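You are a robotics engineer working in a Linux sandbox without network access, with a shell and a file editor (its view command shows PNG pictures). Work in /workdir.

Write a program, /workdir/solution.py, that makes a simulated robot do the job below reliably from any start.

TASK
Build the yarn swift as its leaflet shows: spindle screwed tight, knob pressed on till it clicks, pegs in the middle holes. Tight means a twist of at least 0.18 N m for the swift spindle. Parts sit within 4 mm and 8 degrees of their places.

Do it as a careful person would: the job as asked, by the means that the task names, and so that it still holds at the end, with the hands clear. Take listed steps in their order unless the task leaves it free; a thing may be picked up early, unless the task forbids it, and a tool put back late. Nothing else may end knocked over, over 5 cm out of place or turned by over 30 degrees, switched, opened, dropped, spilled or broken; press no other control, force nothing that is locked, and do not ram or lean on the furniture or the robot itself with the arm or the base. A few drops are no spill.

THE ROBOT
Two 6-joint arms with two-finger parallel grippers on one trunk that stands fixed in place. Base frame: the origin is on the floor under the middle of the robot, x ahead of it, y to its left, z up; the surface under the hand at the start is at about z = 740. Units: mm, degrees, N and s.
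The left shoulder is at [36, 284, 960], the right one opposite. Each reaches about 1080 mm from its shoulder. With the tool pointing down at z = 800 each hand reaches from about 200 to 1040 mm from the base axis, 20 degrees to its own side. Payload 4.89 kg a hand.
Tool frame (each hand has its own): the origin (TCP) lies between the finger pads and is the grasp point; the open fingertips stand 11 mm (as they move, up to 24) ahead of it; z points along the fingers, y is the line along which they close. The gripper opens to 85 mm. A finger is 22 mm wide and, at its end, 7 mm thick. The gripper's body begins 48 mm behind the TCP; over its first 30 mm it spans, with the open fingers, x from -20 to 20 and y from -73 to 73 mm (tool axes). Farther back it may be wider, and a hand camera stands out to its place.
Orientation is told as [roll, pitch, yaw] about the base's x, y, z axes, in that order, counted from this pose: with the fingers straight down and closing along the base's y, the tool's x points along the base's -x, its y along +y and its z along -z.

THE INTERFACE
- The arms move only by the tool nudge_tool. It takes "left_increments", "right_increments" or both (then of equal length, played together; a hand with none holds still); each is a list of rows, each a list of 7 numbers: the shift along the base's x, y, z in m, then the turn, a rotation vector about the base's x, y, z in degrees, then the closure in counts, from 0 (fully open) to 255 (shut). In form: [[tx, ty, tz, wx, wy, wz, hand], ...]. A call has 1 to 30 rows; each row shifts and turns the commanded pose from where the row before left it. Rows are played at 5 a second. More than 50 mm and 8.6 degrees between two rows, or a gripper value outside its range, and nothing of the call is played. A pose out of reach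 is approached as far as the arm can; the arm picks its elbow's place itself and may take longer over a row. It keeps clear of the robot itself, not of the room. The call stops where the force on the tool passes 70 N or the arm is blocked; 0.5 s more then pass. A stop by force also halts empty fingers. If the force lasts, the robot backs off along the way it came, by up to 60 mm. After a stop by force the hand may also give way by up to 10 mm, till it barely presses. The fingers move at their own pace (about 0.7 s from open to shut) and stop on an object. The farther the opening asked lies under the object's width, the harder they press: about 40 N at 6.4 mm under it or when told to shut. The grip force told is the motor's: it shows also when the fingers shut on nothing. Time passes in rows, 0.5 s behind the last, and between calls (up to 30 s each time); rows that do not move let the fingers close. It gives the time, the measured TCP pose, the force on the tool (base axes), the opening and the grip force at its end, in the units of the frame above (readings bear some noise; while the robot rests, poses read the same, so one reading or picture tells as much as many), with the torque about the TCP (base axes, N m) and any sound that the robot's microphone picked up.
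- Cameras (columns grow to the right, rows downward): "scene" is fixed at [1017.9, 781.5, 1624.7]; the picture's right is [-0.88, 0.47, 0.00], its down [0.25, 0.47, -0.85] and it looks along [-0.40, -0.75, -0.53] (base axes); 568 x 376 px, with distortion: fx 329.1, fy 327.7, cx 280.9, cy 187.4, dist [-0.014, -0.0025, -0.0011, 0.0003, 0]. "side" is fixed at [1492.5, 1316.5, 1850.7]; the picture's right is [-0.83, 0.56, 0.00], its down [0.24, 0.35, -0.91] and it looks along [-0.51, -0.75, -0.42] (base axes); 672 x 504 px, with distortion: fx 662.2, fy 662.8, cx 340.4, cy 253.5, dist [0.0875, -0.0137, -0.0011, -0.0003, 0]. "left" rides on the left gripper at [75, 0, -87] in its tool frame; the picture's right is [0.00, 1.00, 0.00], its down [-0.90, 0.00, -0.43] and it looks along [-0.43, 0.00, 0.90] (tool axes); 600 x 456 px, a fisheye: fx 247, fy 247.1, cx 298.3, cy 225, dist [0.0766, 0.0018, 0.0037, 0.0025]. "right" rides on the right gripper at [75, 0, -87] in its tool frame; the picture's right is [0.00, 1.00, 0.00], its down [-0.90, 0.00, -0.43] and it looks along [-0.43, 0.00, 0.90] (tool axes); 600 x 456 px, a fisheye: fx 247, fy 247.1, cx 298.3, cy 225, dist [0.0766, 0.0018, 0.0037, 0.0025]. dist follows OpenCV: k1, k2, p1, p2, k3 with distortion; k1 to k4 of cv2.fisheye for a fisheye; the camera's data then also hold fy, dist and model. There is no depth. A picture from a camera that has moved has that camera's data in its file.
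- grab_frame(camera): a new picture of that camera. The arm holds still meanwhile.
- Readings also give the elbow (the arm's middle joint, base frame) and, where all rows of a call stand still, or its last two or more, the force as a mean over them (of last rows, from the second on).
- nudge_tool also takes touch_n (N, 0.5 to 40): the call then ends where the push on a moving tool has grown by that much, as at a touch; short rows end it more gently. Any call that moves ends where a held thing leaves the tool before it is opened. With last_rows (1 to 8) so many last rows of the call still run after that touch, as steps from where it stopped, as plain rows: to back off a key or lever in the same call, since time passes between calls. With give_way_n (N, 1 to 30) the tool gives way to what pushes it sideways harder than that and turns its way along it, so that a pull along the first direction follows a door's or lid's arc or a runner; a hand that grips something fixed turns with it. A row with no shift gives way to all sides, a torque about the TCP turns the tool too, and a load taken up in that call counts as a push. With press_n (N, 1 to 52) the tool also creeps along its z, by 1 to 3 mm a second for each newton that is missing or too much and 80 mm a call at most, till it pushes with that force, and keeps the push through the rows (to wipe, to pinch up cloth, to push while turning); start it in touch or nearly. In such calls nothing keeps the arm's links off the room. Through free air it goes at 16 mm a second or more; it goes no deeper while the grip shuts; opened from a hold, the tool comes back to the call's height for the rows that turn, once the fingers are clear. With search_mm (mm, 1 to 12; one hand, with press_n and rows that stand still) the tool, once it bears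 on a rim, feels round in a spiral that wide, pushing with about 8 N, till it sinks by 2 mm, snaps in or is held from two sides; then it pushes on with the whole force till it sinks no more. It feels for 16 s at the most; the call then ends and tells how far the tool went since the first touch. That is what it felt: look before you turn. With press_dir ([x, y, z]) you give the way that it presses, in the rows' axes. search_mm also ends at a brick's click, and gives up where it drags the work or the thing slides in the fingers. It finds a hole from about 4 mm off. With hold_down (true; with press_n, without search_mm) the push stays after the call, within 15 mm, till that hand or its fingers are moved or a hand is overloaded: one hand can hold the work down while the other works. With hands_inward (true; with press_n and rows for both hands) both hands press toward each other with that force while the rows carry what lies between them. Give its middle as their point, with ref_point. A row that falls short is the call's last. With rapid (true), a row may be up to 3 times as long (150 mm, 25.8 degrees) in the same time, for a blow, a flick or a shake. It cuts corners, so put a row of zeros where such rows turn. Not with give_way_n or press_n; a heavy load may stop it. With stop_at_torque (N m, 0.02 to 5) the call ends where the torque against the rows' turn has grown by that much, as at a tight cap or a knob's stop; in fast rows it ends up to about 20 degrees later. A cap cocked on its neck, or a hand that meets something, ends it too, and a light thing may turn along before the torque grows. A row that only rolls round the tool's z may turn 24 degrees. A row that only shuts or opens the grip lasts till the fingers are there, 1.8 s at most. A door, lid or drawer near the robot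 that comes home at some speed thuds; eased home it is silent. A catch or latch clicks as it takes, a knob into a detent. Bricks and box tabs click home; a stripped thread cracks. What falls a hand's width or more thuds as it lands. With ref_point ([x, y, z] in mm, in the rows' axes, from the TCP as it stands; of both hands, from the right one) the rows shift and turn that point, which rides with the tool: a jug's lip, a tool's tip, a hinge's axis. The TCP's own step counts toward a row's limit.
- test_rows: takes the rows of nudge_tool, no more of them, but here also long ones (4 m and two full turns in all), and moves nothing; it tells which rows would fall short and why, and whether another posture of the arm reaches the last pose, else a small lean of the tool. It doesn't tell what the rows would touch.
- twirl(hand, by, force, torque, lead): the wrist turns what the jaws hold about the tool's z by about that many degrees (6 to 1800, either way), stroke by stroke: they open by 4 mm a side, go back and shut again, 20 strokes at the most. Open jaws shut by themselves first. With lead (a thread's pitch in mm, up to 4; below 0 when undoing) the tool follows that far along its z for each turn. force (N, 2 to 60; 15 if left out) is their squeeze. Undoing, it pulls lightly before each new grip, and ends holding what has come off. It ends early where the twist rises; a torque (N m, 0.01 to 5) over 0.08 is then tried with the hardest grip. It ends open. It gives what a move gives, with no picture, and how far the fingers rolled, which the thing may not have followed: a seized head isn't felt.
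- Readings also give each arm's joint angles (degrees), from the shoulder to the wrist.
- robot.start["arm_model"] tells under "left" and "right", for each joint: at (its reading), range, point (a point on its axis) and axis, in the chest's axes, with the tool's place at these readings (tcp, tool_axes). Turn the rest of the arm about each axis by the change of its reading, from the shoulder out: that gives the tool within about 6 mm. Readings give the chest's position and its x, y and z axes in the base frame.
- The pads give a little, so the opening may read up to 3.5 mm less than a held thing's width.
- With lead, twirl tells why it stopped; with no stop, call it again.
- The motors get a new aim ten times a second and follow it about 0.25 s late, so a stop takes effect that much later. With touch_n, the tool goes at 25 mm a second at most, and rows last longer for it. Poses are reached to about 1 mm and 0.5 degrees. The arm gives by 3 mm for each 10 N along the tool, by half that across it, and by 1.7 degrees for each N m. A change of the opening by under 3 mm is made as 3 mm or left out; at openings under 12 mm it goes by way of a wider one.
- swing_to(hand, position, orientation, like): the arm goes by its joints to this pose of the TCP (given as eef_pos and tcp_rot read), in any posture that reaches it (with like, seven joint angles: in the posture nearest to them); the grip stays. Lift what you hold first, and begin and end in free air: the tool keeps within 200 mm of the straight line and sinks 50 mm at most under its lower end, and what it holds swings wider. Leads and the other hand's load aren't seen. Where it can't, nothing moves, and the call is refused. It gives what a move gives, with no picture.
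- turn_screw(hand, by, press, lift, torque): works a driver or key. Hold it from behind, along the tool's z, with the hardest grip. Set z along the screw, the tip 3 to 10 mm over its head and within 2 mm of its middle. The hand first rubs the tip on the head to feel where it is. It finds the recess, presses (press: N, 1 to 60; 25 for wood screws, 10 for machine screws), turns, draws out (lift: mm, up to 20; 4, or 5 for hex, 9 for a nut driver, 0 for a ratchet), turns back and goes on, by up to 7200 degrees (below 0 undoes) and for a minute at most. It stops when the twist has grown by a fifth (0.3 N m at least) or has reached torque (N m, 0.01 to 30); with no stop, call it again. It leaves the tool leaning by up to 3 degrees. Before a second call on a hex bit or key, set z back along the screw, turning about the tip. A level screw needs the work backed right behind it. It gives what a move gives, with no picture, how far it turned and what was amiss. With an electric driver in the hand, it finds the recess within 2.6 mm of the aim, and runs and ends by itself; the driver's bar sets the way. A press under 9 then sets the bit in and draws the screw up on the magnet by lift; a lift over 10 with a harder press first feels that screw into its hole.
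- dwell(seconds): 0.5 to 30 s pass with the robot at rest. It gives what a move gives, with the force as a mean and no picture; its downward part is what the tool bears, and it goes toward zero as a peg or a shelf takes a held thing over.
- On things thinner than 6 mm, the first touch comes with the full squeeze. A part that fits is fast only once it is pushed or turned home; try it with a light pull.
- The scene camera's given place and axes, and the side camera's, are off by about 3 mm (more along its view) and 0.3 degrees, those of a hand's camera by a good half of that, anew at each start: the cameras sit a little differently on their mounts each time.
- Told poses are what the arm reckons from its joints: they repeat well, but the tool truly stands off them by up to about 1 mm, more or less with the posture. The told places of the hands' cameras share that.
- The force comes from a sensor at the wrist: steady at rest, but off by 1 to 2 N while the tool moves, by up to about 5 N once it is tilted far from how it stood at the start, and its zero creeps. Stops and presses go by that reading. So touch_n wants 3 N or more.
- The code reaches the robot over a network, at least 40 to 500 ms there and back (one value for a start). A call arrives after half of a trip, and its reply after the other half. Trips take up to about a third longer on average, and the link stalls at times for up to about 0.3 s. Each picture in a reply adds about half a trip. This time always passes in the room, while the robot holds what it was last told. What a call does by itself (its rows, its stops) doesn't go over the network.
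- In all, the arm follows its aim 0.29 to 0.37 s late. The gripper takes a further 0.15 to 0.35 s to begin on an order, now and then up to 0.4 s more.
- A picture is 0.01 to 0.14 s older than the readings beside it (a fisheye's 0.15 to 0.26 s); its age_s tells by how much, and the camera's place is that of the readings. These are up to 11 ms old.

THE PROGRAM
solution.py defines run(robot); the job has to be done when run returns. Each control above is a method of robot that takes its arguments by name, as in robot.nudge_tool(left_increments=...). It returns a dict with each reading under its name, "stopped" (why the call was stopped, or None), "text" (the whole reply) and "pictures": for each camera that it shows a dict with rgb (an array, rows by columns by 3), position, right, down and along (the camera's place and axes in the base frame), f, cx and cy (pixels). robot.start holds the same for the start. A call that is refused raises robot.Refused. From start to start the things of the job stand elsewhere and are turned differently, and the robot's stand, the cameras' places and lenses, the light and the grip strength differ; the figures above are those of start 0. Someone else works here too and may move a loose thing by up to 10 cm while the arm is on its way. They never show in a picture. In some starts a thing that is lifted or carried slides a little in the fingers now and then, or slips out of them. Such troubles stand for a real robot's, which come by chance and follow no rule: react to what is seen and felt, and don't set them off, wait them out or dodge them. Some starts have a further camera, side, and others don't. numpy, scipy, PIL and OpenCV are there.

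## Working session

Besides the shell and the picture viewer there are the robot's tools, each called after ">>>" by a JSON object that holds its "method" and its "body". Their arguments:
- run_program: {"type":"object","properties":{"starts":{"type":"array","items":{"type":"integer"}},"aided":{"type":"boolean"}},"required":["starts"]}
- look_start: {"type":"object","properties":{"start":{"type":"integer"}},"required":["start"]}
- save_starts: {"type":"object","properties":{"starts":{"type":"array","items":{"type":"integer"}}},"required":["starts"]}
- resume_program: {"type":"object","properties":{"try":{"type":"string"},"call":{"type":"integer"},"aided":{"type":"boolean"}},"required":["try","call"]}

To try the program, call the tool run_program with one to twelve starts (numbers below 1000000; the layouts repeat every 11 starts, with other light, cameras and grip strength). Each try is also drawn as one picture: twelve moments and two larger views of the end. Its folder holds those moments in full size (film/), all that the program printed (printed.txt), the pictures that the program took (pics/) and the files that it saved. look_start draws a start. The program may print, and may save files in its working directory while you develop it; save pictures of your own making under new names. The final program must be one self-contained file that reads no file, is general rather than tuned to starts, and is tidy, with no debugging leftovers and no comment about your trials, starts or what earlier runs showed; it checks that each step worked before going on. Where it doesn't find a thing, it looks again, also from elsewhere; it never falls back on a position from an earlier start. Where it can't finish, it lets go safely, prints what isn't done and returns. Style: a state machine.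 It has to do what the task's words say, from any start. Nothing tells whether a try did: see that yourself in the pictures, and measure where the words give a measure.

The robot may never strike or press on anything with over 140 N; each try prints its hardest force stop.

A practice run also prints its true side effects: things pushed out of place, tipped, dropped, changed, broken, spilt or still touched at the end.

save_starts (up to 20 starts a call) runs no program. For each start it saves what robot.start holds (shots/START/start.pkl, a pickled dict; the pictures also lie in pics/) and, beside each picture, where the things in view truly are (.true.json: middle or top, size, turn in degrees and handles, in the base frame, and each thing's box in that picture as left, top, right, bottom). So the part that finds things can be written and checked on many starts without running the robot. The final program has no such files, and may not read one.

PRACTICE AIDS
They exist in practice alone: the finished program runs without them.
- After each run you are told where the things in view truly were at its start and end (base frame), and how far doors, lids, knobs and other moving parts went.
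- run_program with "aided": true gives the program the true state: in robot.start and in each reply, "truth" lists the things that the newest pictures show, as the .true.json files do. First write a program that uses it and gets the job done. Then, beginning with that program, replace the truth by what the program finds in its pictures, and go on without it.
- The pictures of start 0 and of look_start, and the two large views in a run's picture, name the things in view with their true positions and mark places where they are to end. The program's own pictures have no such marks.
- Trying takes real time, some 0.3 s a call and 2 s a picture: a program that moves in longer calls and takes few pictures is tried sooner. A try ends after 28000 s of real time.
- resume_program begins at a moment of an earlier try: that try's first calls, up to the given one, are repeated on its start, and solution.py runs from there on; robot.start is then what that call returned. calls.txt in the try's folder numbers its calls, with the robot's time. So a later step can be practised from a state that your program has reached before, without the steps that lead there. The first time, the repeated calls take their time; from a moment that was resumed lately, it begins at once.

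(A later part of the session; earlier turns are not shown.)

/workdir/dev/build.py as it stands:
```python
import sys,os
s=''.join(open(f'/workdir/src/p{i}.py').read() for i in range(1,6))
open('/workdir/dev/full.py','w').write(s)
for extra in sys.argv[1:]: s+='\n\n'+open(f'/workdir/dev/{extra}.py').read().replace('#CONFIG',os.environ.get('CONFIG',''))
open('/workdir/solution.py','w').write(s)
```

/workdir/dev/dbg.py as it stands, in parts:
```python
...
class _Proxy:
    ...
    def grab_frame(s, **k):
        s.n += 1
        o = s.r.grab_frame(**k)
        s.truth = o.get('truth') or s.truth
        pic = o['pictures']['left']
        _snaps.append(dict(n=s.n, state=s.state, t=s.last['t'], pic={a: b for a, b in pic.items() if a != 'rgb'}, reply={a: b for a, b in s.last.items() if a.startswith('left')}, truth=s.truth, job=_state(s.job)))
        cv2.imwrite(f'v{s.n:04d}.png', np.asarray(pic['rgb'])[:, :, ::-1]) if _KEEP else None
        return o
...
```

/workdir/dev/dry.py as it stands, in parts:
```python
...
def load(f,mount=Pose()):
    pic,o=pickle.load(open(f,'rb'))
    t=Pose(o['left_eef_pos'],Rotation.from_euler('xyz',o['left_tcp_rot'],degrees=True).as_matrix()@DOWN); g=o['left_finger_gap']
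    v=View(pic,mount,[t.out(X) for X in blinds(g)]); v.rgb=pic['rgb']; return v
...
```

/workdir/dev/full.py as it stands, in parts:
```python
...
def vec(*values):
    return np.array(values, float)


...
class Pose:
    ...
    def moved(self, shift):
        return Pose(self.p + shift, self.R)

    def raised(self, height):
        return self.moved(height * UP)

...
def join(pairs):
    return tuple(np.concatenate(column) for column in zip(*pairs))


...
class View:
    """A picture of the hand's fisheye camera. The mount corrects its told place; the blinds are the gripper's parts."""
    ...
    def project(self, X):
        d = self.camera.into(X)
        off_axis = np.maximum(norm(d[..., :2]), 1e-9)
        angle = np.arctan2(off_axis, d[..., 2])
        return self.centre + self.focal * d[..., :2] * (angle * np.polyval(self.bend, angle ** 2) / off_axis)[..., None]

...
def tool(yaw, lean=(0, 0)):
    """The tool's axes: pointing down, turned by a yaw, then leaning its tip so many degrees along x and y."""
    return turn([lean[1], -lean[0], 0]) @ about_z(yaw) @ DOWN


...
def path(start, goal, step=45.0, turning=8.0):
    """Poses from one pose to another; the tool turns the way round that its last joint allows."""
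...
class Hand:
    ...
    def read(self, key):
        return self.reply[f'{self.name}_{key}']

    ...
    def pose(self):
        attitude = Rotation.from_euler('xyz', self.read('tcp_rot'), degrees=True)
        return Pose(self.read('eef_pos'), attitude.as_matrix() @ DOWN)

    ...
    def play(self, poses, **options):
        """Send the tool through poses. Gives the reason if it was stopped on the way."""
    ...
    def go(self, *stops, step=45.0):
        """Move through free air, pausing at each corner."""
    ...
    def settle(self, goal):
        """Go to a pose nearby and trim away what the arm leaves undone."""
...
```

View /workdir/runs/039_start161/film.png

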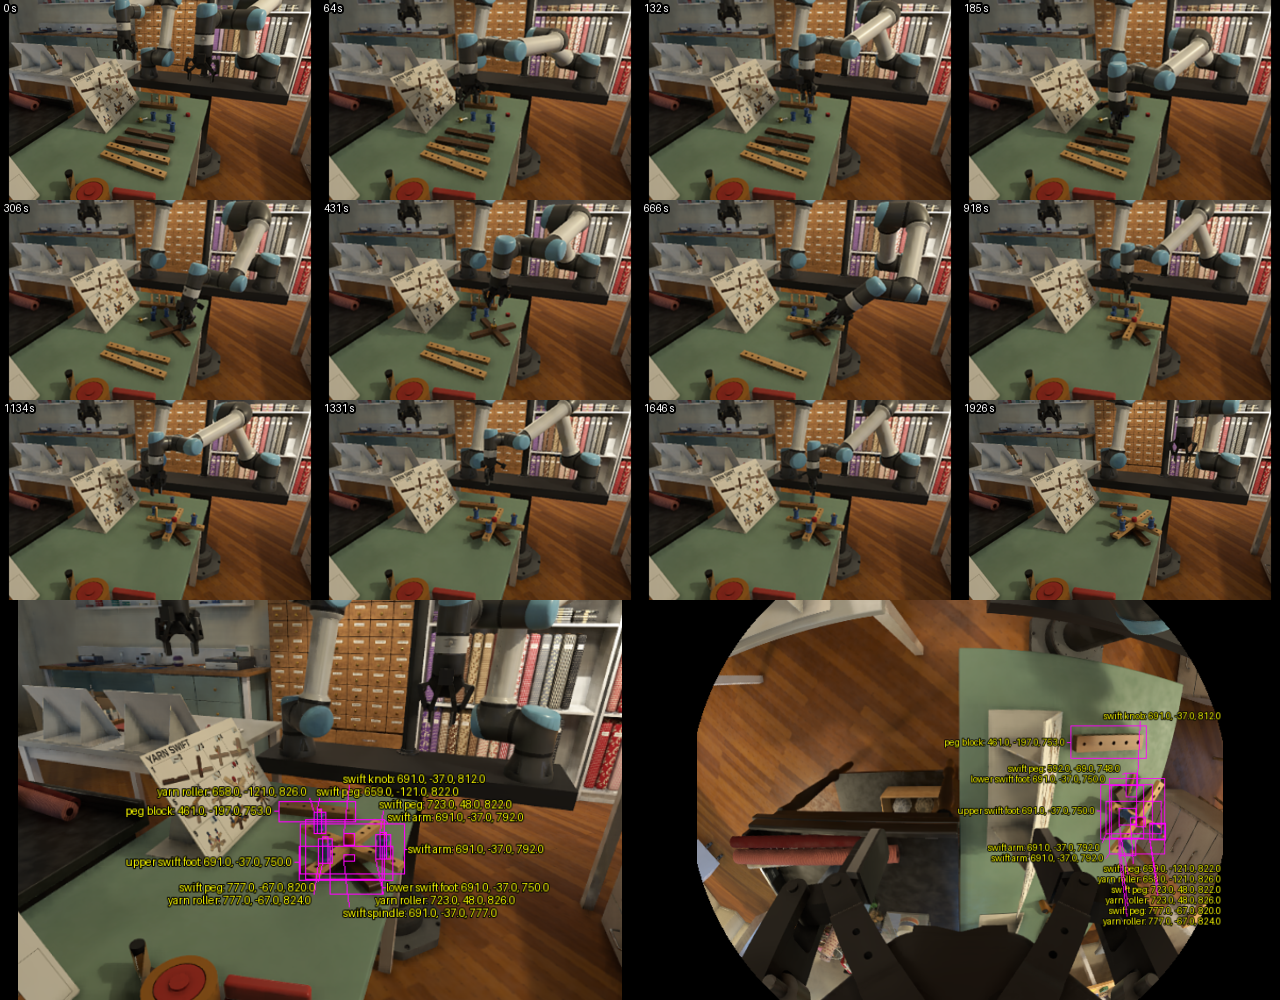

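```bash
cd /workdir; ls runs/039_start161/pics/*_left.png | wc -l; ls runs/039_start161/pics/*_left.png | xargs -n1 basename | cut -d_ -f1 | tr '\n' ' '; cat dev/mont.py; cat dev/rp.py | head -60
```

```text
197
000 007 010 014 017 021 024 028 032 037 041 047 058 062 071 076 081 089 093 099 1000 1009 1013 1017 1026 1030 1034 1040 1044 1049 104 1052 1055 1058 1061 1064 1068 1071 1074 1077 1080 1095 109 118 122 128 133 137 145 151 154 157 161 164 167 171 175 185 188 200 204 209 215 218 225 229 235 242 247 257 263 320 324 328 338 343 351 355 360 369 373 383 387 391 401 404 407 410 413 416 420 424 433 440 447 451 455 462 466 475 479 492 497 505 508 514 518 522 532 535 543 547 551 557 562 570 574 578 587 592 600 604 608 615 618 625 629 633 644 648 655 659 664 671 675 682 686 690 697 702 705 713 717 721 728 732 736 744 748 752 762 766 769 775 780 784 790 794 797 806 810 814 821 826 829 838 842 846 853 857 860 868 872 876 882 886 889 897 901 905 912 917 920 929 933 937 943 947 950 957 961 966 978 982 985 991 995 import sys, cv2, numpy as np
def mont(files, cols, w=None, out='/tmp/m.png', labels=None):
    ims=[cv2.imread(f) if isinstance(f,str) else f for f in files]
    if w: ims=[cv2.resize(i,(w,int(i.shape[0]*w/i.shape[1])),interpolation=cv2.INTER_AREA if w<i.shape[1] else cv2.INTER_CUBIC) for i in ims]
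    H=max(i.shape[0] for i in ims); W=max(i.shape[1] for i in ims)
    rows=(len(ims)+cols-1)//cols
    M=np.zeros((rows*H,cols*W,3),np.uint8)
    for k,i in enumerate(ims):
        r,c=divmod(k,cols); M[r*H:r*H+i.shape[0],c*W:c*W+i.shape[1]]=i
        l=labels[k] if labels else (files[k][-28:] if isinstance(files[k],str) else str(k))
        cv2.putText(M,l,(c*W+3,r*H+14),cv2.FONT_HERSHEY_SIMPLEX,0.45,(0,255,255),1)
    cv2.imwrite(out,M)
if __name__=='__main__':
    mont(sys.argv[3:],int(sys.argv[1]),int(sys.argv[2]) or None)
exec(open('/workdir/dev/rv.py').read())
def replay(run, ns, drop_part=True):
    S=snaps(run); ns=[n for n in S if ns[0]<=n<=ns[1]]
    sc=scene_at(run,ns[0],False); vs=[view_of(run,n) for n in ns]
    sc.inland=np.zeros(Map.SIZE)
    if drop_part and sc.part in sc.loose: sc.loose.remove(sc.part)
    nb=len(sc.built); t0=time.process_time(); sc.detect(vs); miss=sc.missing
    print(run,ns,[S[n]['state'] for n in ns][0],'built',nb,'->',len(sc.built),'missing',[k.name for k in miss],f'{time.process_time()-t0:.0f}s','clutter',len(sc.clutter))
    for t in sc.loose: print('   ',t.kind.name,t.pose.p,'tilt',round(tilt(t.pose.R[:,2])),'usual',round(t.as_usual,2), 'way' if sc.site and sc.in_the_way(t) else '')
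    return sc,vs
```

```bash
cd /workdir; P=runs/039_start161/pics; python3 dev/mont.py 4 400 $(for n in 629 633 644 648 655 659 1009 1013 1017 1026 1030 1034 1040 1044 1049 1052; do echo $P/${n}_left.png; done)
```

```text
(no output)
```

View /tmp/m.png

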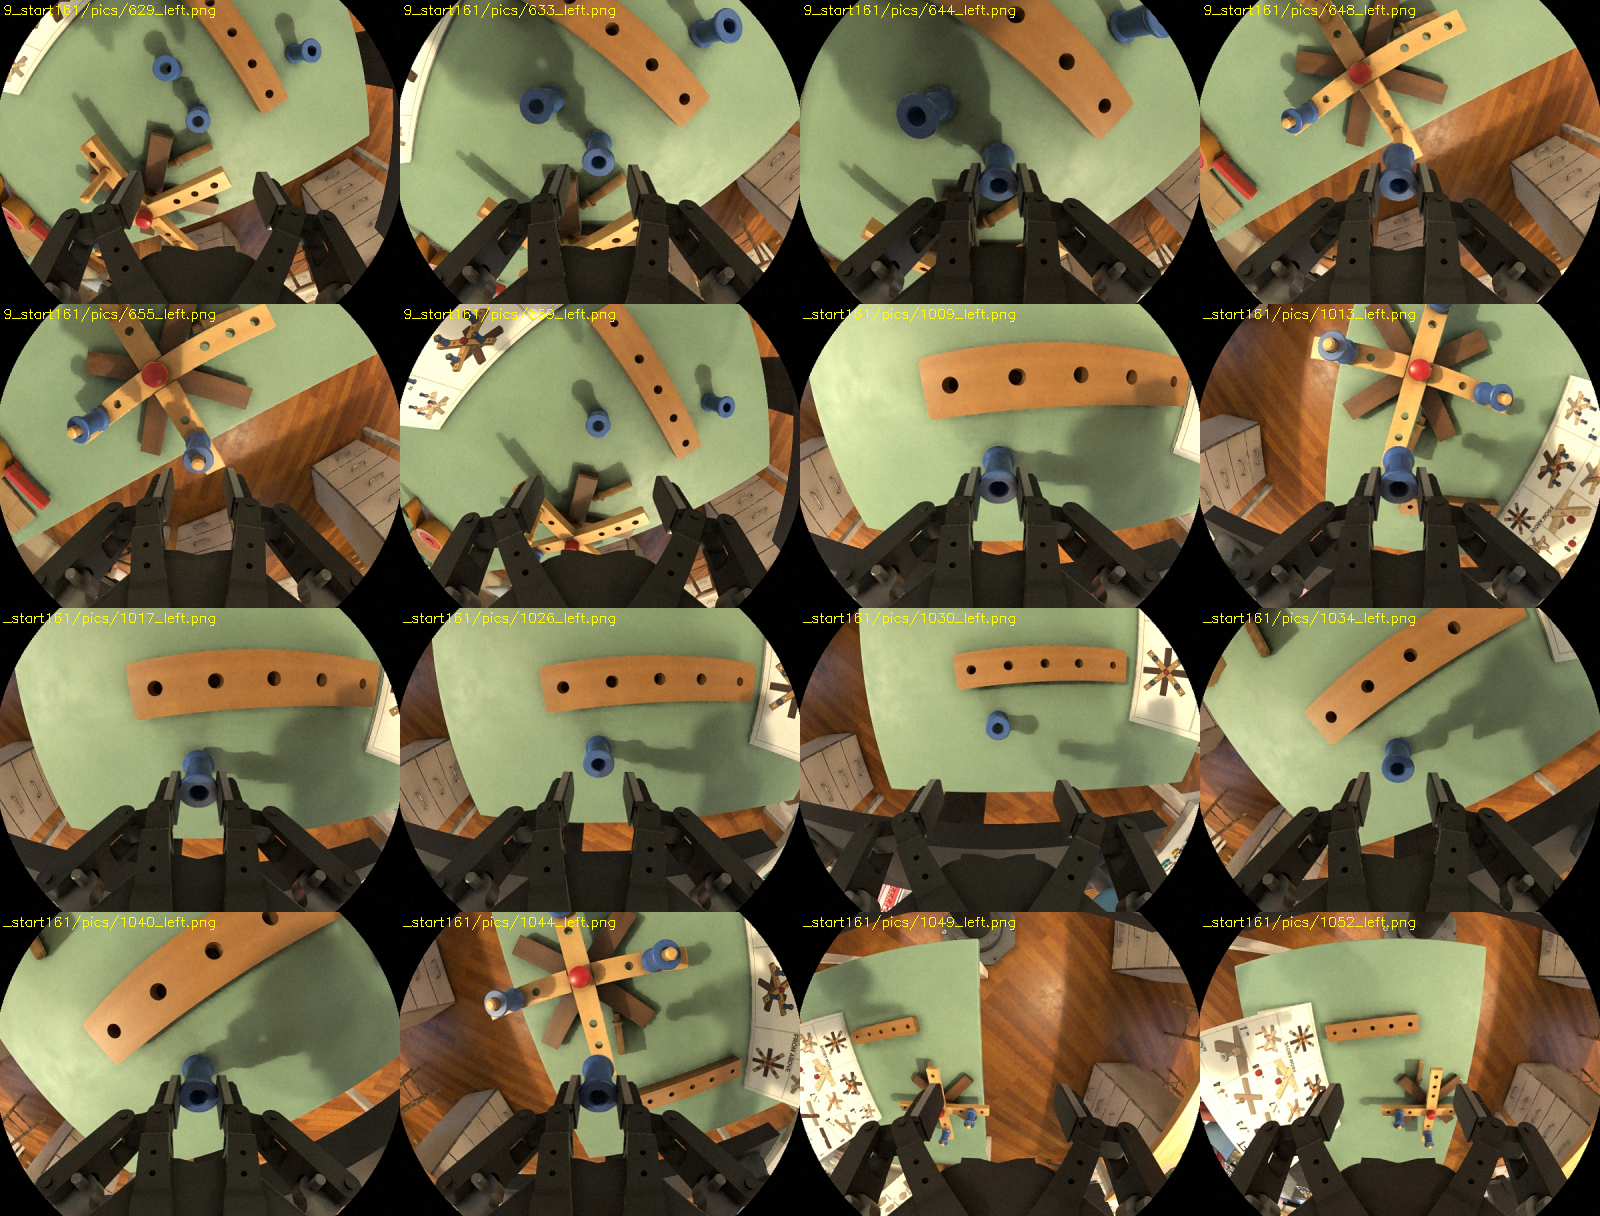

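```bash
cd /workdir; P=runs/039_start161/pics; python3 dev/mont.py 4 400 $(for n in 497 505 508 514 522 532 535 543 551 557 562 570 578 587 592 600; do echo $P/${n}_left.png; done)
```

```text
(no output)
```

View /tmp/m.png

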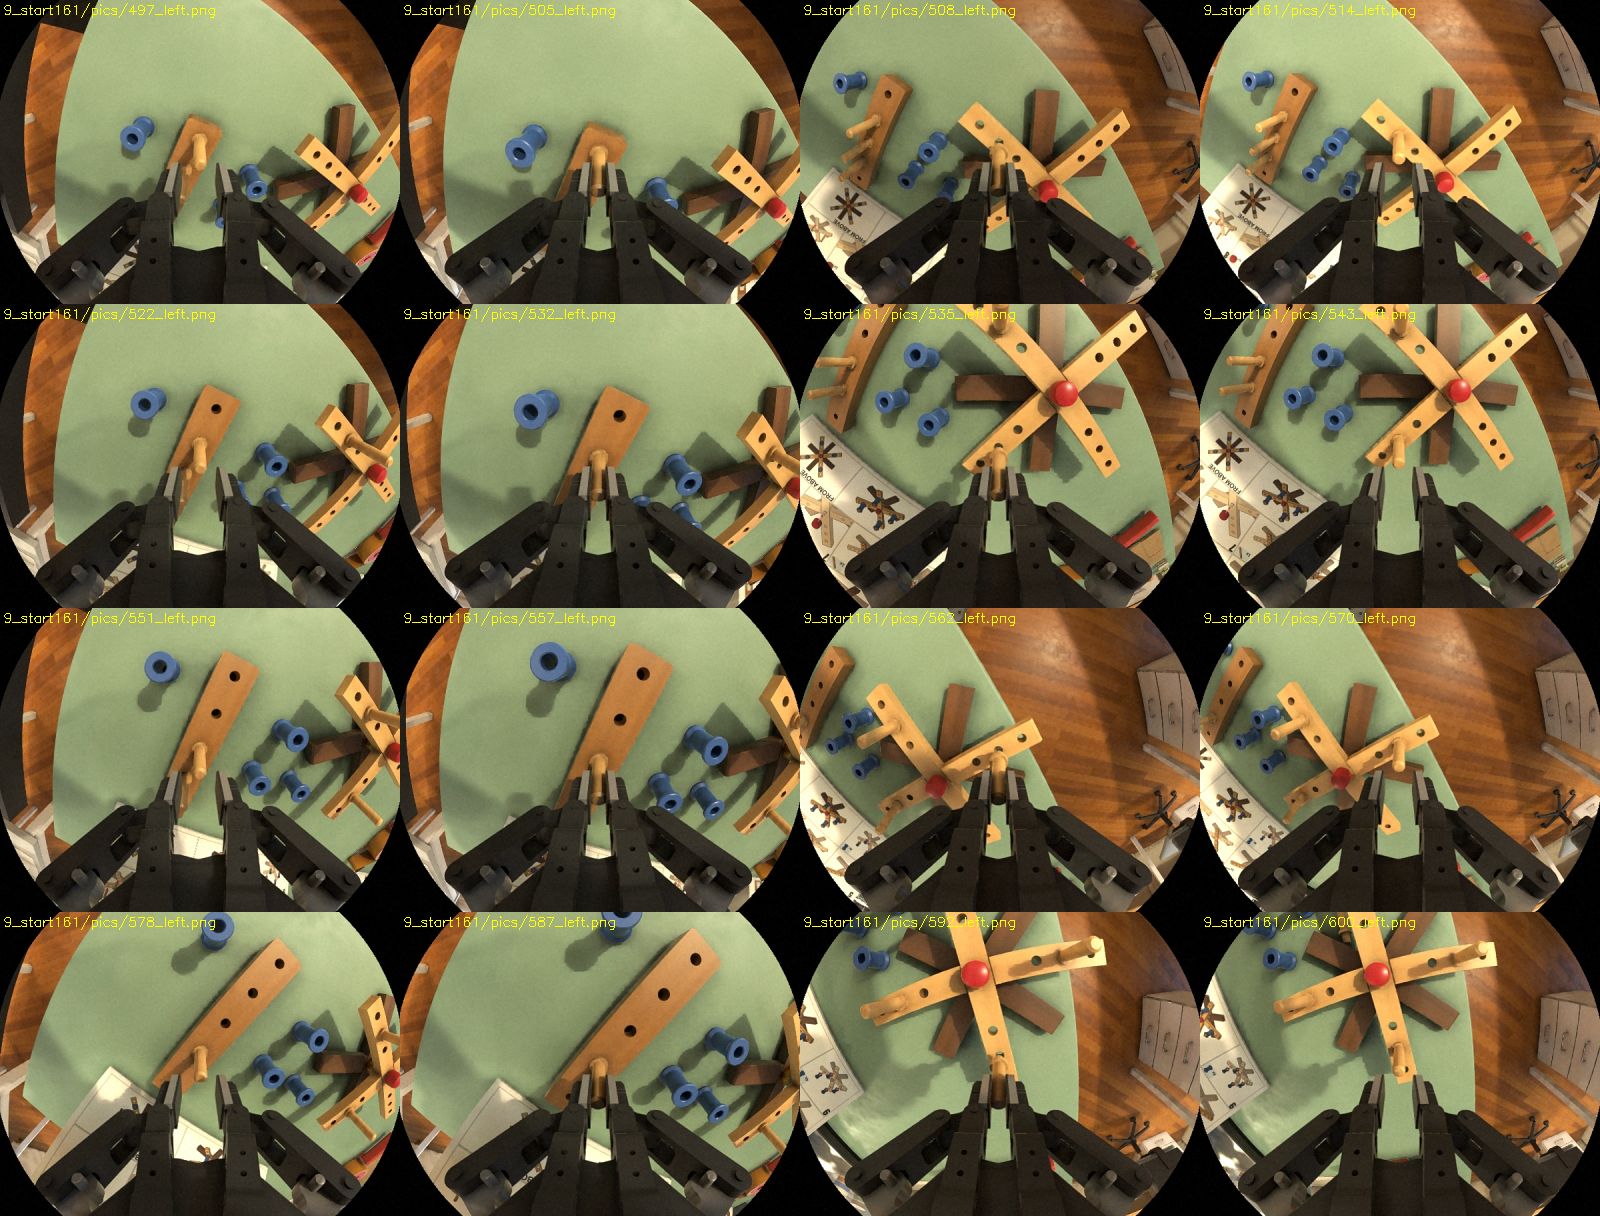

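```bash
cd /workdir; P=runs/039_start161/pics; python3 dev/mont.py 3 600 $(for n in 574 578 587 592 600 604; do echo $P/${n}_left.png; done); sed -n 540,580p runs/039_start161/calls.txt | tr '\n' ';'; cat $P/592_left.json | head -c 600; ls runs/039_start161/film
```

```text
540 1020.2 s nudge_tool;541 1021.2 s nudge_tool;542 1021.4 s grab_frame;543 1022.9 s nudge_tool;544 1024.0 s nudge_tool;545 1025.0 s nudge_tool;546 1027.7 s nudge_tool;547 1029.3 s nudge_tool;548 1031.2 s nudge_tool;549 1032.3 s nudge_tool;550 1032.5 s grab_frame;551 1035.3 s nudge_tool;552 1037.6 s nudge_tool;553 1038.6 s nudge_tool;554 1038.8 s grab_frame;555 1041.7 s nudge_tool;556 1045.2 s nudge_tool;557 1046.3 s nudge_tool;558 1046.5 s grab_frame;559 1047.8 s nudge_tool;560 1048.9 s nudge_tool;561 1051.1 s nudge_tool;562 1052.3 s nudge_tool;563 1053.9 s nudge_tool;564 1055.0 s nudge_tool;565 1055.2 s grab_frame;566 1062.4 s nudge_tool;567 1063.5 s nudge_tool;568 1063.6 s grab_frame;569 1065.2 s nudge_tool;570 1070.1 s nudge_tool;571 1071.8 s nudge_tool;572 1073.6 s nudge_tool;573 1074.7 s nudge_tool;574 1074.8 s grab_frame;575 1078.0 s nudge_tool;576 1080.0 s nudge_tool;577 1081.1 s nudge_tool;578 1081.2 s grab_frame;579 1084.3 s nudge_tool;580 1086.5 s nudge_tool;{"position": [705.5, -19.8, 973.3], "right": [0.2541, 0.9671, 0.0024], "down": [0.8711, -0.2299, 0.4341], "along": [0.4204, -0.1081, -0.9008], "f": 247.0, "cx": 298.3, "cy": 225.0, "fy": 247.1, "dist": [0.0766, 0.0018, 0.0037, 0.0025], "model": "fisheye", "age_s": 0.217}00_0s.png
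01_64s.png
02_132s.png
03_185s.png
04_306s.png
05_431s.png
06_666s.png
07_918s.png
08_1134s.png
09_1331s.png
10_1646s.png
11_1926s.png
```

View /tmp/m.png

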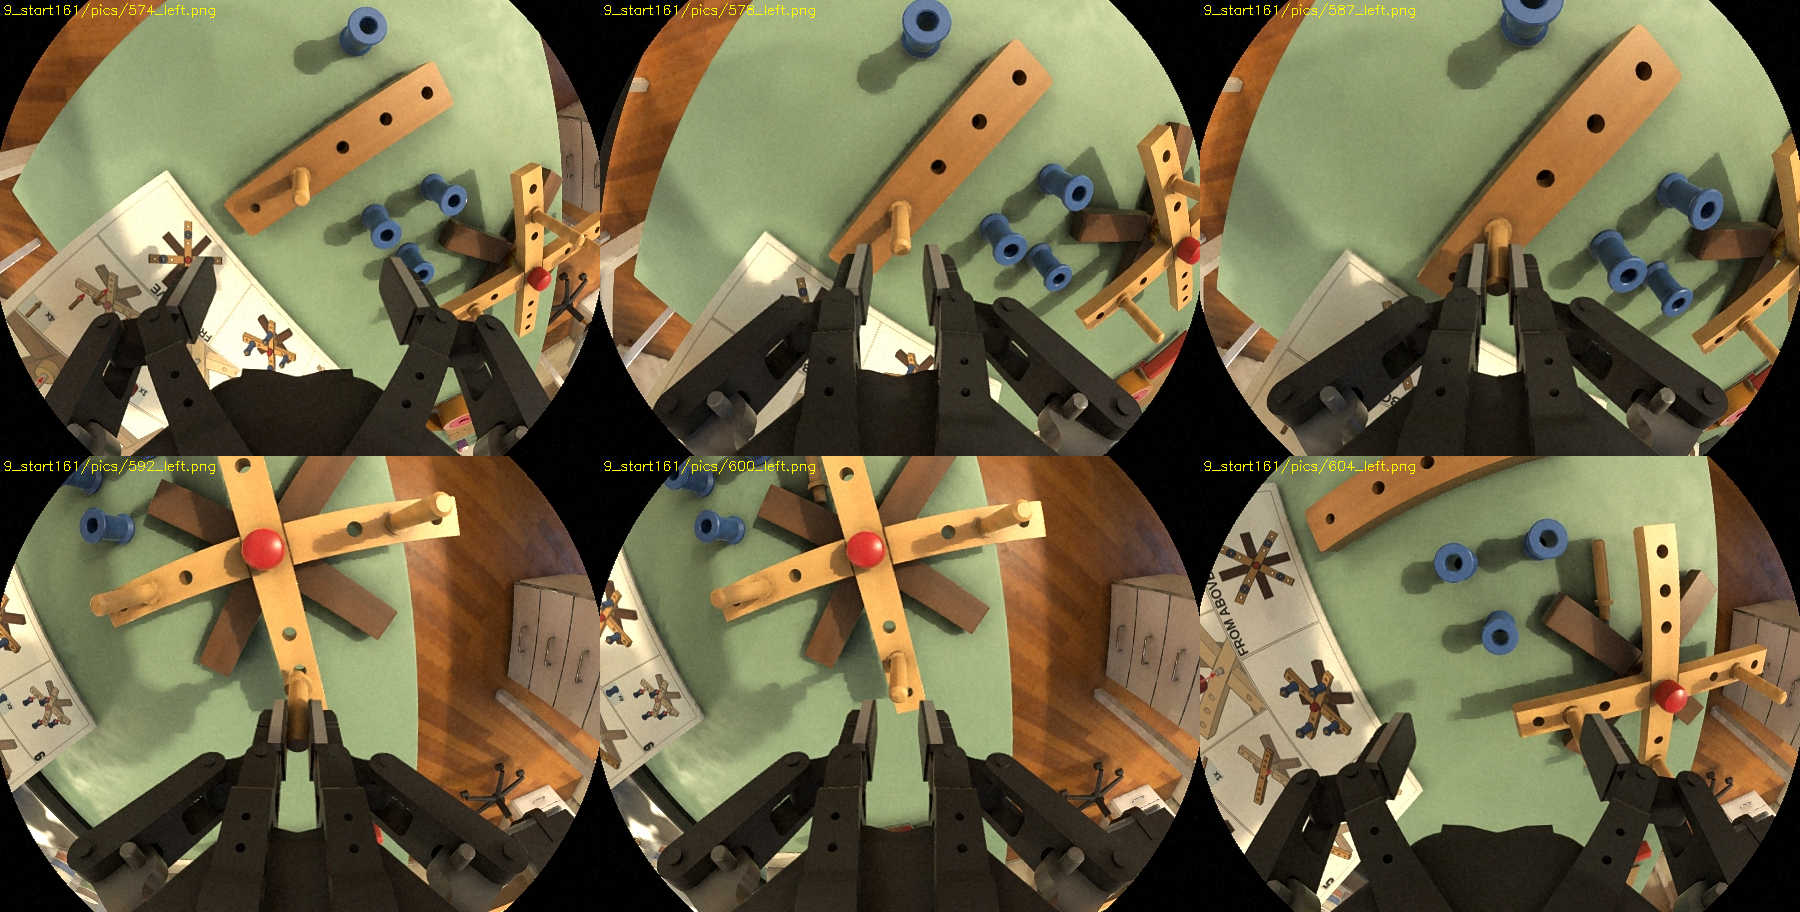

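```bash
cd /workdir; cat > /tmp/t44.py <<'EOF'
exec(open('/workdir/dev/rv.py').read())
import json
def vw(run,n):
    p=f'/workdir/runs/{run}/pics/{n}_left'; pic=json.load(open(p+'.json')); pic['rgb']=cv2.imread(p+'.png')[:,:,::-1].copy(); v=View(pic,Pose(),[]); v.rgb=pic['rgb']; return v
ims=[]
for n in (578,587,592,600):
    v=vw('039_start161',n); print(n,v.camera.p,v.project(np.array([[592,-69,748.],[592,-100,748],[592,-40,748]])))
    ims.append(cv2.resize(v.rgb[:150,120:360,::-1],None,fx=3,fy=3,interpolation=cv2.INTER_CUBIC))
cv2.imwrite('/tmp/v.png',np.hstack(ims[2:]))
EOF
python3 /tmp/t44.py; head -3 runs/039_start161/calls.txt; cat dev/mkres.py
```

```text
578 [ 410.1 -184.9  947.7] [[507.3 182. ]
 [486.2 201.5]
 [525.8 164.2]]
587 [ 411.4 -184.4  912.5] [[532.2 193. ]
 [508.9 215. ]
 [552.3 173. ]]
592 [705.5 -19.8 973.3] [[207.9   7.1]
 [175.9  20.9]
 [239.8  -4.6]]
600 [707.3 -19.1 991.9] [[213.9  13.9]
 [184.   26.3]
 [243.6   3.3]]
1 1.2 s nudge_tool
2 2.7 s nudge_tool
3 4.8 s nudge_tool
import sys,pickle,base64,os,subprocess
run,n=sys.argv[1],int(sys.argv[2])
s=min((s for s in pickle.load(open(f'/workdir/runs/{run}/snaps.pkl','rb')) if s['n']>n),key=lambda s:s['n'])
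os.environ['CONFIG']=os.environ.get('CONFIG','')+f"\n_N={n}\n_STATE={base64.b64encode(pickle.dumps(s['job']))!r}"
subprocess.run(['python3','/workdir/dev/build.py','dbg','res'])
```

View /tmp/v.png

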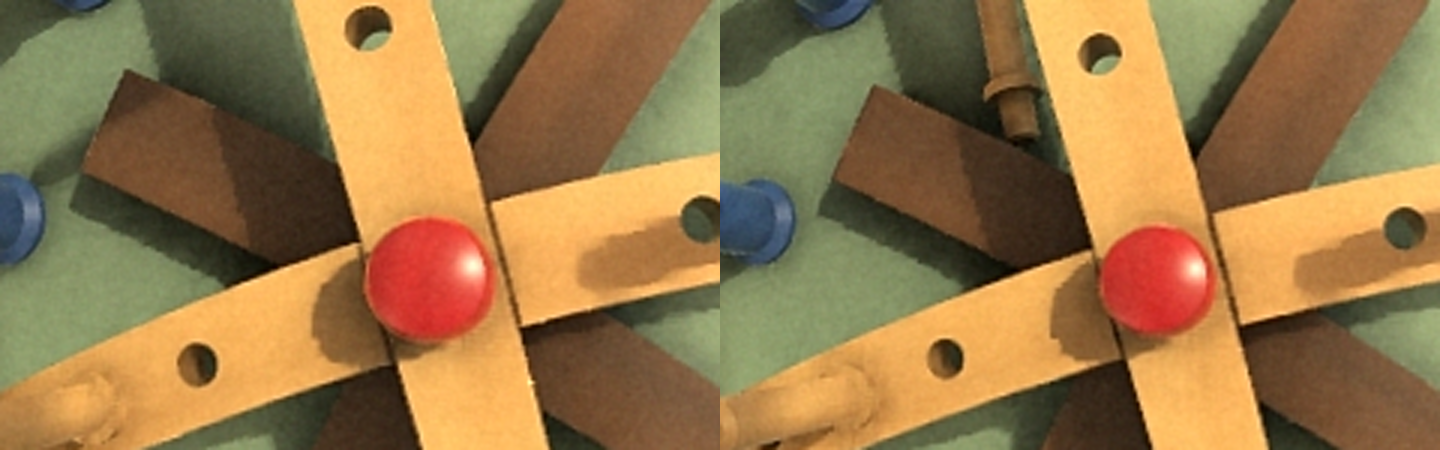

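```bash
cd /workdir; cat > solution.py <<'EOF'
def run(robot):
    s = robot.start
    print(s.get('text'))
    o = robot.grab_frame(camera='scene')
    for x in o.get('truth') or []:
        if 'peg' in x['name'] or 'arm' in x['name'] or 'knob' in x['name']: print(x['name'], x['centre'], x.get('tilt'), x.get('yaw'))
EOF
```

```text
(no output)
```

>>> {"method": "resume_program", "body": {"try": "039_start161", "call": 567, "aided": true}}

```text
start 161: the program ran to its end; ended at 1064 s after 1 calls; force stops 0; side effects: swift roller3 is still touched; picture: runs/040_start161/film.png
truly, at the start (base frame, mm): lower swift foot middle [766.0, -135.0, 750.0], turned 90.0 degrees; upper swift foot middle [840.0, -141.0, 750.0], turned -87.0 degrees; bearing washer middle [340.0, -240.0, 744.0], turned -149.0 degrees; swift arm middle [898.0, -137.0, 748.0], turned -93.0 degrees; swift arm middle [964.0, -128.0, 748.0], turned -97.0 degrees; swift peg middle [451.0, -102.0, 788.0], turned -174.0 degrees; yarn roller middle [382.0, -133.0, 762.0], turned -172.0 degrees; swift peg middle [456.0, -147.0, 788.0], turned -174.0 degrees; yarn roller middle [610.0, -87.0, 762.0], turned -107.0 degrees; swift peg middle [460.0, -192.0, 788.0], turned -174.0 degrees; yarn roller middle [683.0, -47.0, 762.0], turned -101.0 degrees; swift peg middle [465.0, -237.0, 788.0], turned -174.0 degrees; yarn roller middle [614.0, -172.0, 762.0], turned 95.0 degrees; swift spindle middle [654.0, -221.0, 755.0], turned -130.0 degrees; swift knob middle [510.0, -6.0, 750.0], turned -17.0 degrees; yarn swift leaflet middle [606.0, -442.0, 873.0], turned -178.0 degrees
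truly, at the end (base frame, mm): lower swift foot middle [691.0, -37.0, 750.0], turned 45.0 degrees; upper swift foot middle [691.0, -37.0, 750.0], turned -45.0 degrees; bearing washer middle [690.0, -38.0, 780.0], turned -108.0 degrees; swift arm middle [691.0, -37.0, 792.0], turned -90.0 degrees; swift arm middle [691.0, -37.0, 792.0], turned 0.0 degrees; swift peg middle [592.0, -69.0, 748.0], turned -91.0 degrees; yarn roller middle [382.0, -133.0, 762.0], turned -172.0 degrees; swift peg middle [690.0, -127.0, 822.0], turned -154.0 degrees; yarn roller middle [548.0, -191.0, 762.0], turned -99.0 degrees; swift peg middle [691.0, 53.0, 822.0], turned -142.0 degrees; yarn roller middle [548.0, -119.0, 762.0], turned -96.0 degrees; swift peg middle [780.0, -38.0, 822.0], turned -144.0 degrees; yarn roller middle [780.0, -38.0, 895.0], turned 110.0 degrees; swift spindle middle [691.0, -37.0, 777.0], turned -119.0 degrees; swift knob middle [691.0, -37.0, 812.0], turned -17.0 degrees; peg block middle [461.0, -197.0, 753.0], turned -174.0 degrees
t: 1063.5
left_eef_pos: [779.6, -38.6, 923.7]
left_tcp_rot: [-0.2, -0.1, 59.8]
left_force: [0.0, -0.2, 0.6]
left_mean force: [-0.2, -0.28, 0.64]
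left_moment: [0.01, -0.01, -0.01]
left_finger_gap: 29.6
left_gripper_force: 48.0
left_joint angles: [23.5, 55.8, 0.0, 39.1, 95.0, 90.1, 83.3]
left_elbow: [380.1, 274.0, 1199.0]
right_eef_pos: [449.7, -619.6, 1199.9]
right_tcp_rot: [0.0, 0.0, 0.0]
right_force: [-0.9, 1.4, 0.5]
right_mean force: [-0.97, 1.42, 0.56]
right_moment: [-0.2, -0.1, 0.01]
right_finger_gap: 85.3
right_gripper_force: 0.1
right_joint angles: [-44.9, -9.5, 0.0, 90.3, 80.8, 90.0, -45.0]
right_elbow: [15.0, -364.8, 1379.1]
left joints allow a turn about the tool's z of: [250.0, -90.0]
chest position: [0.1, 0.1, 960.1]
chest axes: [[1.0, 0.0, 0.0], [0.0, 1.0, 0.0], [0.0, 0.0, 1.0]]
swift arm [691.0, -37.0, 792.0] 0 -90.0
swift arm [691.0, -37.0, 792.0] 180 0.0
swift peg [592.0, -69.0, 748.0] 93 -91.0
swift peg [690.0, -127.0, 822.0] 0 -154.0
swift peg [691.0, 53.0, 822.0] 0 -142.0
swift peg [780.0, -38.0, 822.0] 0 -144.0
swift knob [691.0, -37.0, 812.0] 0 -17.0
peg block [461.0, -197.0, 753.0] 0 -174.0
```

>>> {"method": "resume_program", "body": {"try": "039_start161", "call": 570, "aided": true}}

```text
start 161: the program ran to its end; ended at 1070 s after 1 calls; force stops 0; side effects: swift roller3 is still touched; picture: runs/041_start161/film.png
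truly, at the start (base frame, mm): lower swift foot middle [766.0, -135.0, 750.0], turned 90.0 degrees; upper swift foot middle [840.0, -141.0, 750.0], turned -87.0 degrees; bearing washer middle [340.0, -240.0, 744.0], turned -149.0 degrees; swift arm middle [898.0, -137.0, 748.0], turned -93.0 degrees; swift arm middle [964.0, -128.0, 748.0], turned -97.0 degrees; swift peg middle [451.0, -102.0, 788.0], turned -174.0 degrees; yarn roller middle [382.0, -133.0, 762.0], turned -172.0 degrees; swift peg middle [456.0, -147.0, 788.0], turned -174.0 degrees; yarn roller middle [610.0, -87.0, 762.0], turned -107.0 degrees; swift peg middle [460.0, -192.0, 788.0], turned -174.0 degrees; yarn roller middle [683.0, -47.0, 762.0], turned -101.0 degrees; swift peg middle [465.0, -237.0, 788.0], turned -174.0 degrees; yarn roller middle [614.0, -172.0, 762.0], turned 95.0 degrees; swift spindle middle [654.0, -221.0, 755.0], turned -130.0 degrees; swift knob middle [510.0, -6.0, 750.0], turned -17.0 degrees; yarn swift leaflet middle [606.0, -442.0, 873.0], turned -178.0 degrees
truly, at the end (base frame, mm): lower swift foot middle [691.0, -37.0, 750.0], turned 45.0 degrees; upper swift foot middle [691.0, -37.0, 750.0], turned -45.0 degrees; swift arm middle [691.0, -37.0, 792.0], turned -90.0 degrees; swift arm middle [691.0, -37.0, 792.0], turned 0.0 degrees; swift peg middle [592.0, -69.0, 748.0], turned -91.0 degrees; yarn roller middle [382.0, -133.0, 762.0], turned -172.0 degrees; swift peg middle [690.0, -127.0, 822.0], turned -154.0 degrees; yarn roller middle [548.0, -191.0, 762.0], turned -99.0 degrees; swift peg middle [691.0, 53.0, 822.0], turned -142.0 degrees; yarn roller middle [548.0, -119.0, 762.0], turned -96.0 degrees; swift peg middle [781.0, -37.0,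 821.0], turned -144.0 degrees; yarn roller middle [782.0, -37.0, 826.0], turned 110.0 degrees; swift spindle middle [691.0, -37.0, 777.0], turned -119.0 degrees; swift knob middle [691.0, -37.0, 812.0], turned -17.0 degrees; peg block middle [461.0, -197.0, 753.0], turned -174.0 degrees; red tape gun middle [1137.0, -132.0, 769.0], turned -80.0 degrees
t: 1070.1
left_eef_pos: [781.3, -37.1, 854.3]
left_tcp_rot: [-0.2, -0.1, 59.8]
left_force: [-0.5, -0.7, 0.6]
left_moment: [0.1, -0.06, -0.02]
left_finger_gap: 29.6
left_gripper_force: 47.7
left_joint angles: [23.3, 58.1, 0.0, 45.0, 103.2, 90.1, 83.2]
left_elbow: [388.0, 271.2, 1185.1]
right_eef_pos: [449.7, -619.5, 1199.8]
right_tcp_rot: [0.0, 0.0, 0.0]
right_force: [-1.0, 1.1, 0.3]
right_moment: [-0.16, -0.13, 0.01]
right_finger_gap: 85.3
right_gripper_force: 0.0
right_joint angles: [-44.9, -9.5, 0.0, 90.3, 80.8, 90.0, -45.0]
right_elbow: [15.0, -365.0, 1379.1]
left joints allow a turn about the tool's z of: [250.0, -90.0]
chest position: [0.1, 0.1, 960.1]
chest axes: [[1.0, 0.0, 0.0], [0.0, 1.0, 0.0], [0.0, 0.0, 1.0]]
swift arm [691.0, -37.0, 792.0] 0 -90.0
swift arm [691.0, -37.0, 792.0] 179 0.0
swift peg [592.0, -69.0, 748.0] 93 -91.0
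swift peg [690.0, -127.0, 822.0] 0 -154.0
swift peg [691.0, 53.0, 822.0] 0 -142.0
swift peg [781.0, -37.0, 822.0] 1 -144.0
swift knob [691.0, -37.0, 812.0] 0 -17.0
peg block [461.0, -197.0, 753.0] 0 -174.0
```

```bash
cd /workdir; cp /tmp/sol_039.py solution.py
```

```text
(no output)
```

```bash
cd /workdir; python3 - <<'EOF'
import glob,os
L=[l.split() for l in open('runs/039_start161/calls.txt')]
g=[int(l[0]) for l in L if l[-1]=='grab_frame']
P=sorted(int(os.path.basename(f).split('_')[0]) for f in glob.glob('runs/039_start161/pics/*_left.png'))[1:]
print([(p,c) for p,c in zip(P,g) if 490<p<630])
print(' ; '.join(f'{l[0]} {l[1]} {l[3][:4]}' for l in L[515:552]))
EOF
```

```text
[(492, 446), (497, 450), (505, 458), (508, 461), (514, 467), (518, 471), (522, 475), (532, 484), (535, 487), (543, 495), (547, 499), (551, 503), (557, 509), (562, 513), (570, 521), (574, 525), (578, 529), (587, 538), (592, 542), (600, 550), (604, 554), (608, 558), (615, 565), (618, 568), (625, 574), (629, 578)]
516 978.3 nudg ; 517 980.2 nudg ; 518 981.8 nudg ; 519 983.7 nudg ; 520 984.8 nudg ; 521 984.9 grab ; 522 988.5 nudg ; 523 990.5 nudg ; 524 991.6 nudg ; 525 991.8 grab ; 526 994.8 nudg ; 527 996.9 nudg ; 528 998.0 nudg ; 529 998.2 grab ; 530 999.6 nudg ; 531 1000.6 nudg ; 532 1001.7 nudg ; 533 1002.8 nudg ; 534 1005.0 nudg ; 535 1006.1 nudg ; 536 1008.0 nudg ; 537 1009.0 nudg ; 538 1009.1 grab ; 539 1016.7 nudg ; 540 1020.2 nudg ; 541 1021.2 nudg ; 542 1021.4 grab ; 543 1022.9 nudg ; 544 1024.0 nudg ; 545 1025.0 nudg ; 546 1027.7 nudg ; 547 1029.3 nudg ; 548 1031.2 nudg ; 549 1032.3 nudg ; 550 1032.5 grab ; 551 1035.3 nudg ; 552 1037.6 nudg
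```

```bash
cd /workdir; cat > solution.py <<'EOF'
def run(robot):
    s = robot.start
    print('\n'.join(l for l in s.get('text', '').split('\n') if not l.startswith(('right', 'chest'))))
    o = robot.grab_frame(camera='scene')
    for x in o.get('truth') or []:
        if 'peg' in x['name'] or 'arm' in x['name'] or 'knob' in x['name']: print(x['name'], x['centre'], x.get('tilt'), x.get('yaw'))
EOF
```

```text
(no output)
```

>>> {"method": "resume_program", "body": {"try": "039_start161", "call": 546, "aided": true}}

```text
start 161: the program ran to its end; ended at 1028 s after 1 calls; force stops 0; side effects: swift peg3 is still touched; picture: runs/042_start161/film.png
truly, at the start (base frame, mm): lower swift foot middle [766.0, -135.0, 750.0], turned 90.0 degrees; upper swift foot middle [840.0, -141.0, 750.0], turned -87.0 degrees; bearing washer middle [340.0, -240.0, 744.0], turned -149.0 degrees; swift arm middle [898.0, -137.0, 748.0], turned -93.0 degrees; swift arm middle [964.0, -128.0, 748.0], turned -97.0 degrees; swift peg middle [451.0, -102.0, 788.0], turned -174.0 degrees; yarn roller middle [382.0, -133.0, 762.0], turned -172.0 degrees; swift peg middle [456.0, -147.0, 788.0], turned -174.0 degrees; yarn roller middle [610.0, -87.0, 762.0], turned -107.0 degrees; swift peg middle [460.0, -192.0, 788.0], turned -174.0 degrees; yarn roller middle [683.0, -47.0, 762.0], turned -101.0 degrees; swift peg middle [465.0, -237.0, 788.0], turned -174.0 degrees; yarn roller middle [614.0, -172.0, 762.0], turned 95.0 degrees; swift spindle middle [654.0, -221.0, 755.0], turned -130.0 degrees; swift knob middle [510.0, -6.0, 750.0], turned -17.0 degrees; yarn swift leaflet middle [606.0, -442.0, 873.0], turned -178.0 degrees
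truly, at the end (base frame, mm): lower swift foot middle [691.0, -37.0, 750.0], turned 45.0 degrees; upper swift foot middle [691.0, -37.0, 750.0], turned -45.0 degrees; bearing washer middle [690.0, -38.0, 780.0], turned -108.0 degrees; swift arm middle [691.0, -37.0, 792.0], turned -90.0 degrees; swift arm middle [691.0, -37.0, 792.0], turned 0.0 degrees; swift peg middle [592.0, -57.0, 748.0], turned -92.0 degrees; yarn roller middle [382.0, -133.0, 762.0], turned -172.0 degrees; swift peg middle [690.0, -127.0, 822.0], turned -154.0 degrees; yarn roller middle [548.0, -191.0, 762.0], turned -99.0 degrees; swift peg middle [691.0, 53.0, 822.0], turned -142.0 degrees; yarn roller middle [548.0, -119.0, 762.0], turned -96.0 degrees; swift peg middle [780.0, -38.0, 823.0], turned -144.0 degrees; yarn roller middle [614.0, -172.0, 762.0], turned 95.0 degrees; swift spindle middle [691.0, -37.0, 777.0], turned -119.0 degrees; swift knob middle [691.0, -37.0, 812.0], turned -17.0 degrees; peg block middle [461.0, -197.0, 753.0], turned -174.0 degrees
t: 1027.7
left_eef_pos: [780.4, -37.7, 858.9]
left_tcp_rot: [-0.2, 0.1, -14.8]
left_force: [-0.4, 0.0, 0.6]
left_moment: [0.01, -0.05, 0.0]
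left_finger_gap: 11.6
left_gripper_force: 47.7
left_joint angles: [23.3, 58.0, 0.0, 44.4, 102.3, 89.8, 8.5]
left_elbow: [388.0, 271.2, 1185.1]
left joints allow a turn about the tool's z of: [180.0, -160.0]
swift arm [691.0, -37.0, 792.0] 0 -90.0
swift arm [691.0, -37.0, 792.0] 180 0.0
swift peg [592.0, -48.0, 748.0] 93 108.0
swift peg [690.0, -127.0, 822.0] 0 -154.0
swift peg [691.0, 53.0, 822.0] 0 -142.0
swift peg [780.0, -38.0, 823.0] 0 -144.0
swift knob [691.0, -37.0, 812.0] 0 -17.0
peg block [461.0, -197.0, 753.0] 0 -174.0
```

>>> {"method": "resume_program", "body": {"try": "039_start161", "call": 541, "aided": true}}

```text
start 161: the program ran to its end; ended at 1022 s after 1 calls; force stops 0; side effects: swift peg3 is still touched; picture: runs/043_start161/film.png
truly, at the start (base frame, mm): lower swift foot middle [766.0, -135.0, 750.0], turned 90.0 degrees; upper swift foot middle [840.0, -141.0, 750.0], turned -87.0 degrees; bearing washer middle [340.0, -240.0, 744.0], turned -149.0 degrees; swift arm middle [898.0, -137.0, 748.0], turned -93.0 degrees; swift arm middle [964.0, -128.0, 748.0], turned -97.0 degrees; swift peg middle [451.0, -102.0, 788.0], turned -174.0 degrees; yarn roller middle [382.0, -133.0, 762.0], turned -172.0 degrees; swift peg middle [456.0, -147.0, 788.0], turned -174.0 degrees; yarn roller middle [610.0, -87.0, 762.0], turned -107.0 degrees; swift peg middle [460.0, -192.0, 788.0], turned -174.0 degrees; yarn roller middle [683.0, -47.0, 762.0], turned -101.0 degrees; swift peg middle [465.0, -237.0, 788.0], turned -174.0 degrees; yarn roller middle [614.0, -172.0, 762.0], turned 95.0 degrees; swift spindle middle [654.0, -221.0, 755.0], turned -130.0 degrees; swift knob middle [510.0, -6.0, 750.0],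 turned -17.0 degrees; yarn swift leaflet middle [606.0, -442.0, 873.0], turned -178.0 degrees
truly, at the end (base frame, mm): lower swift foot middle [691.0, -37.0, 750.0], turned 45.0 degrees; upper swift foot middle [691.0, -37.0, 750.0], turned -45.0 degrees; bearing washer middle [690.0, -38.0, 780.0], turned -108.0 degrees; swift arm middle [690.0, -37.0, 792.0], turned -90.0 degrees; swift arm middle [691.0, -37.0, 792.0], turned 0.0 degrees; swift peg middle [600.0, -37.0, 822.0], turned -154.0 degrees; yarn roller middle [382.0, -133.0, 762.0], turned -172.0 degrees; swift peg middle [690.0, -127.0, 822.0], turned -154.0 degrees; yarn roller middle [548.0, -191.0, 762.0], turned -99.0 degrees; swift peg middle [690.0, 53.0, 822.0], turned -143.0 degrees; yarn roller middle [548.0, -119.0, 762.0], turned -96.0 degrees; swift peg middle [779.0, -38.0, 850.0], turned -144.0 degrees; yarn roller middle [614.0, -172.0, 762.0], turned 95.0 degrees; swift spindle middle [691.0, -37.0, 777.0], turned -119.0 degrees; swift knob middle [691.0, -37.0, 812.0], turned -17.0 degrees; peg block middle [461.0, -197.0, 753.0], turned -174.0 degrees
t: 1021.2
left_eef_pos: [778.6, -38.4, 885.8]
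left_tcp_rot: [0.1, -0.3, -14.8]
left_force: [-0.3, -0.2, 0.8]
left_mean force: [-0.23, -0.27, 0.83]
left_moment: [0.02, -0.03, -0.01]
left_finger_gap: 11.6
left_gripper_force: 48.0
left_joint angles: [23.5, 56.5, 0.0, 43.3, 100.1, 90.2, 8.7]
left_elbow: [382.1, 272.0, 1194.0]
left joints allow a turn about the tool's z of: [180.0, -160.0]
swift arm [690.0, -37.0, 792.0] 0 -90.0
swift arm [691.0, -37.0, 792.0] 180 0.0
swift peg [600.0, -37.0, 822.0] 0 -154.0
swift peg [690.0, -127.0, 822.0] 0 -154.0
swift peg [690.0, 53.0, 822.0] 0 -143.0
swift peg [779.0, -38.0, 850.0] 0 -144.0
swift knob [691.0, -37.0, 812.0] 0 -17.0
peg block [461.0, -197.0, 753.0] 0 -174.0
```

```bash
cd /workdir; cp /tmp/sol_039.py solution.py
```

```text
(no output)
```

```bash
cd /workdir; cat > dev/probe.py <<'EOF'
def run(robot):
    np.set_printoptions(precision=1, suppress=True)
    hand = Hand(robot, 'left'); hand.closure = 255.0
    robot.grab_frame(camera='scene')
    def show(tag):
        T = hand.reply.get('truth') or []
        pegs = [(x['centre'], x.get('tilt')) for x in T if 'swift peg' in x['name'] and abs(x['centre'][0] - 690) > 40]
        arms = [(x['centre'][2], x.get('tilt'), x['yaw']) for x in T if 'arm' in x['name']]
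        knob = [x['centre'][2] for x in T if 'knob' in x['name']]
        print(tag, hand.pose.p, hand.read('force'), pegs, arms, knob, hand.reply['stopped'], hand.sounds)
    R = tool(-14.8)
    for dx, dy in ((0, 0), (-1.0, 0)):
        goal = Pose((780.4 + dx, -37.7 + dy, 858.5), R)
        hand.settle(goal.raised(20)); show('above')
        for z in (16, 14.5, 13, 11.5, 10, 8, 5, 2, 0):
            hand.play([goal.raised(z)]); show(z)
            if abs(hand.read('force')[2]) > 8: break
        hand.go(goal.raised(20), step=3)
    goal = Pose((780.4, -37.7, 858.5), R)
    for k in range(4):
        g = goal.moved(vec(*[(0, 0), (-0.7, 0), (0, -0.7), (0, 0.7)][k], 0))
        above, inside = g.raised(20), g.raised(12)
        hand.settle(above)
        hand.play(path(above, inside, 1.5) + path(inside, g, 4), touch_n=5); show(f'full {k}')
        hand.go(hand.aim.raised(878.5 - hand.aim.p[2]), step=3)
EOF
python3 dev/build.py probe
```

```text
(no output)
```

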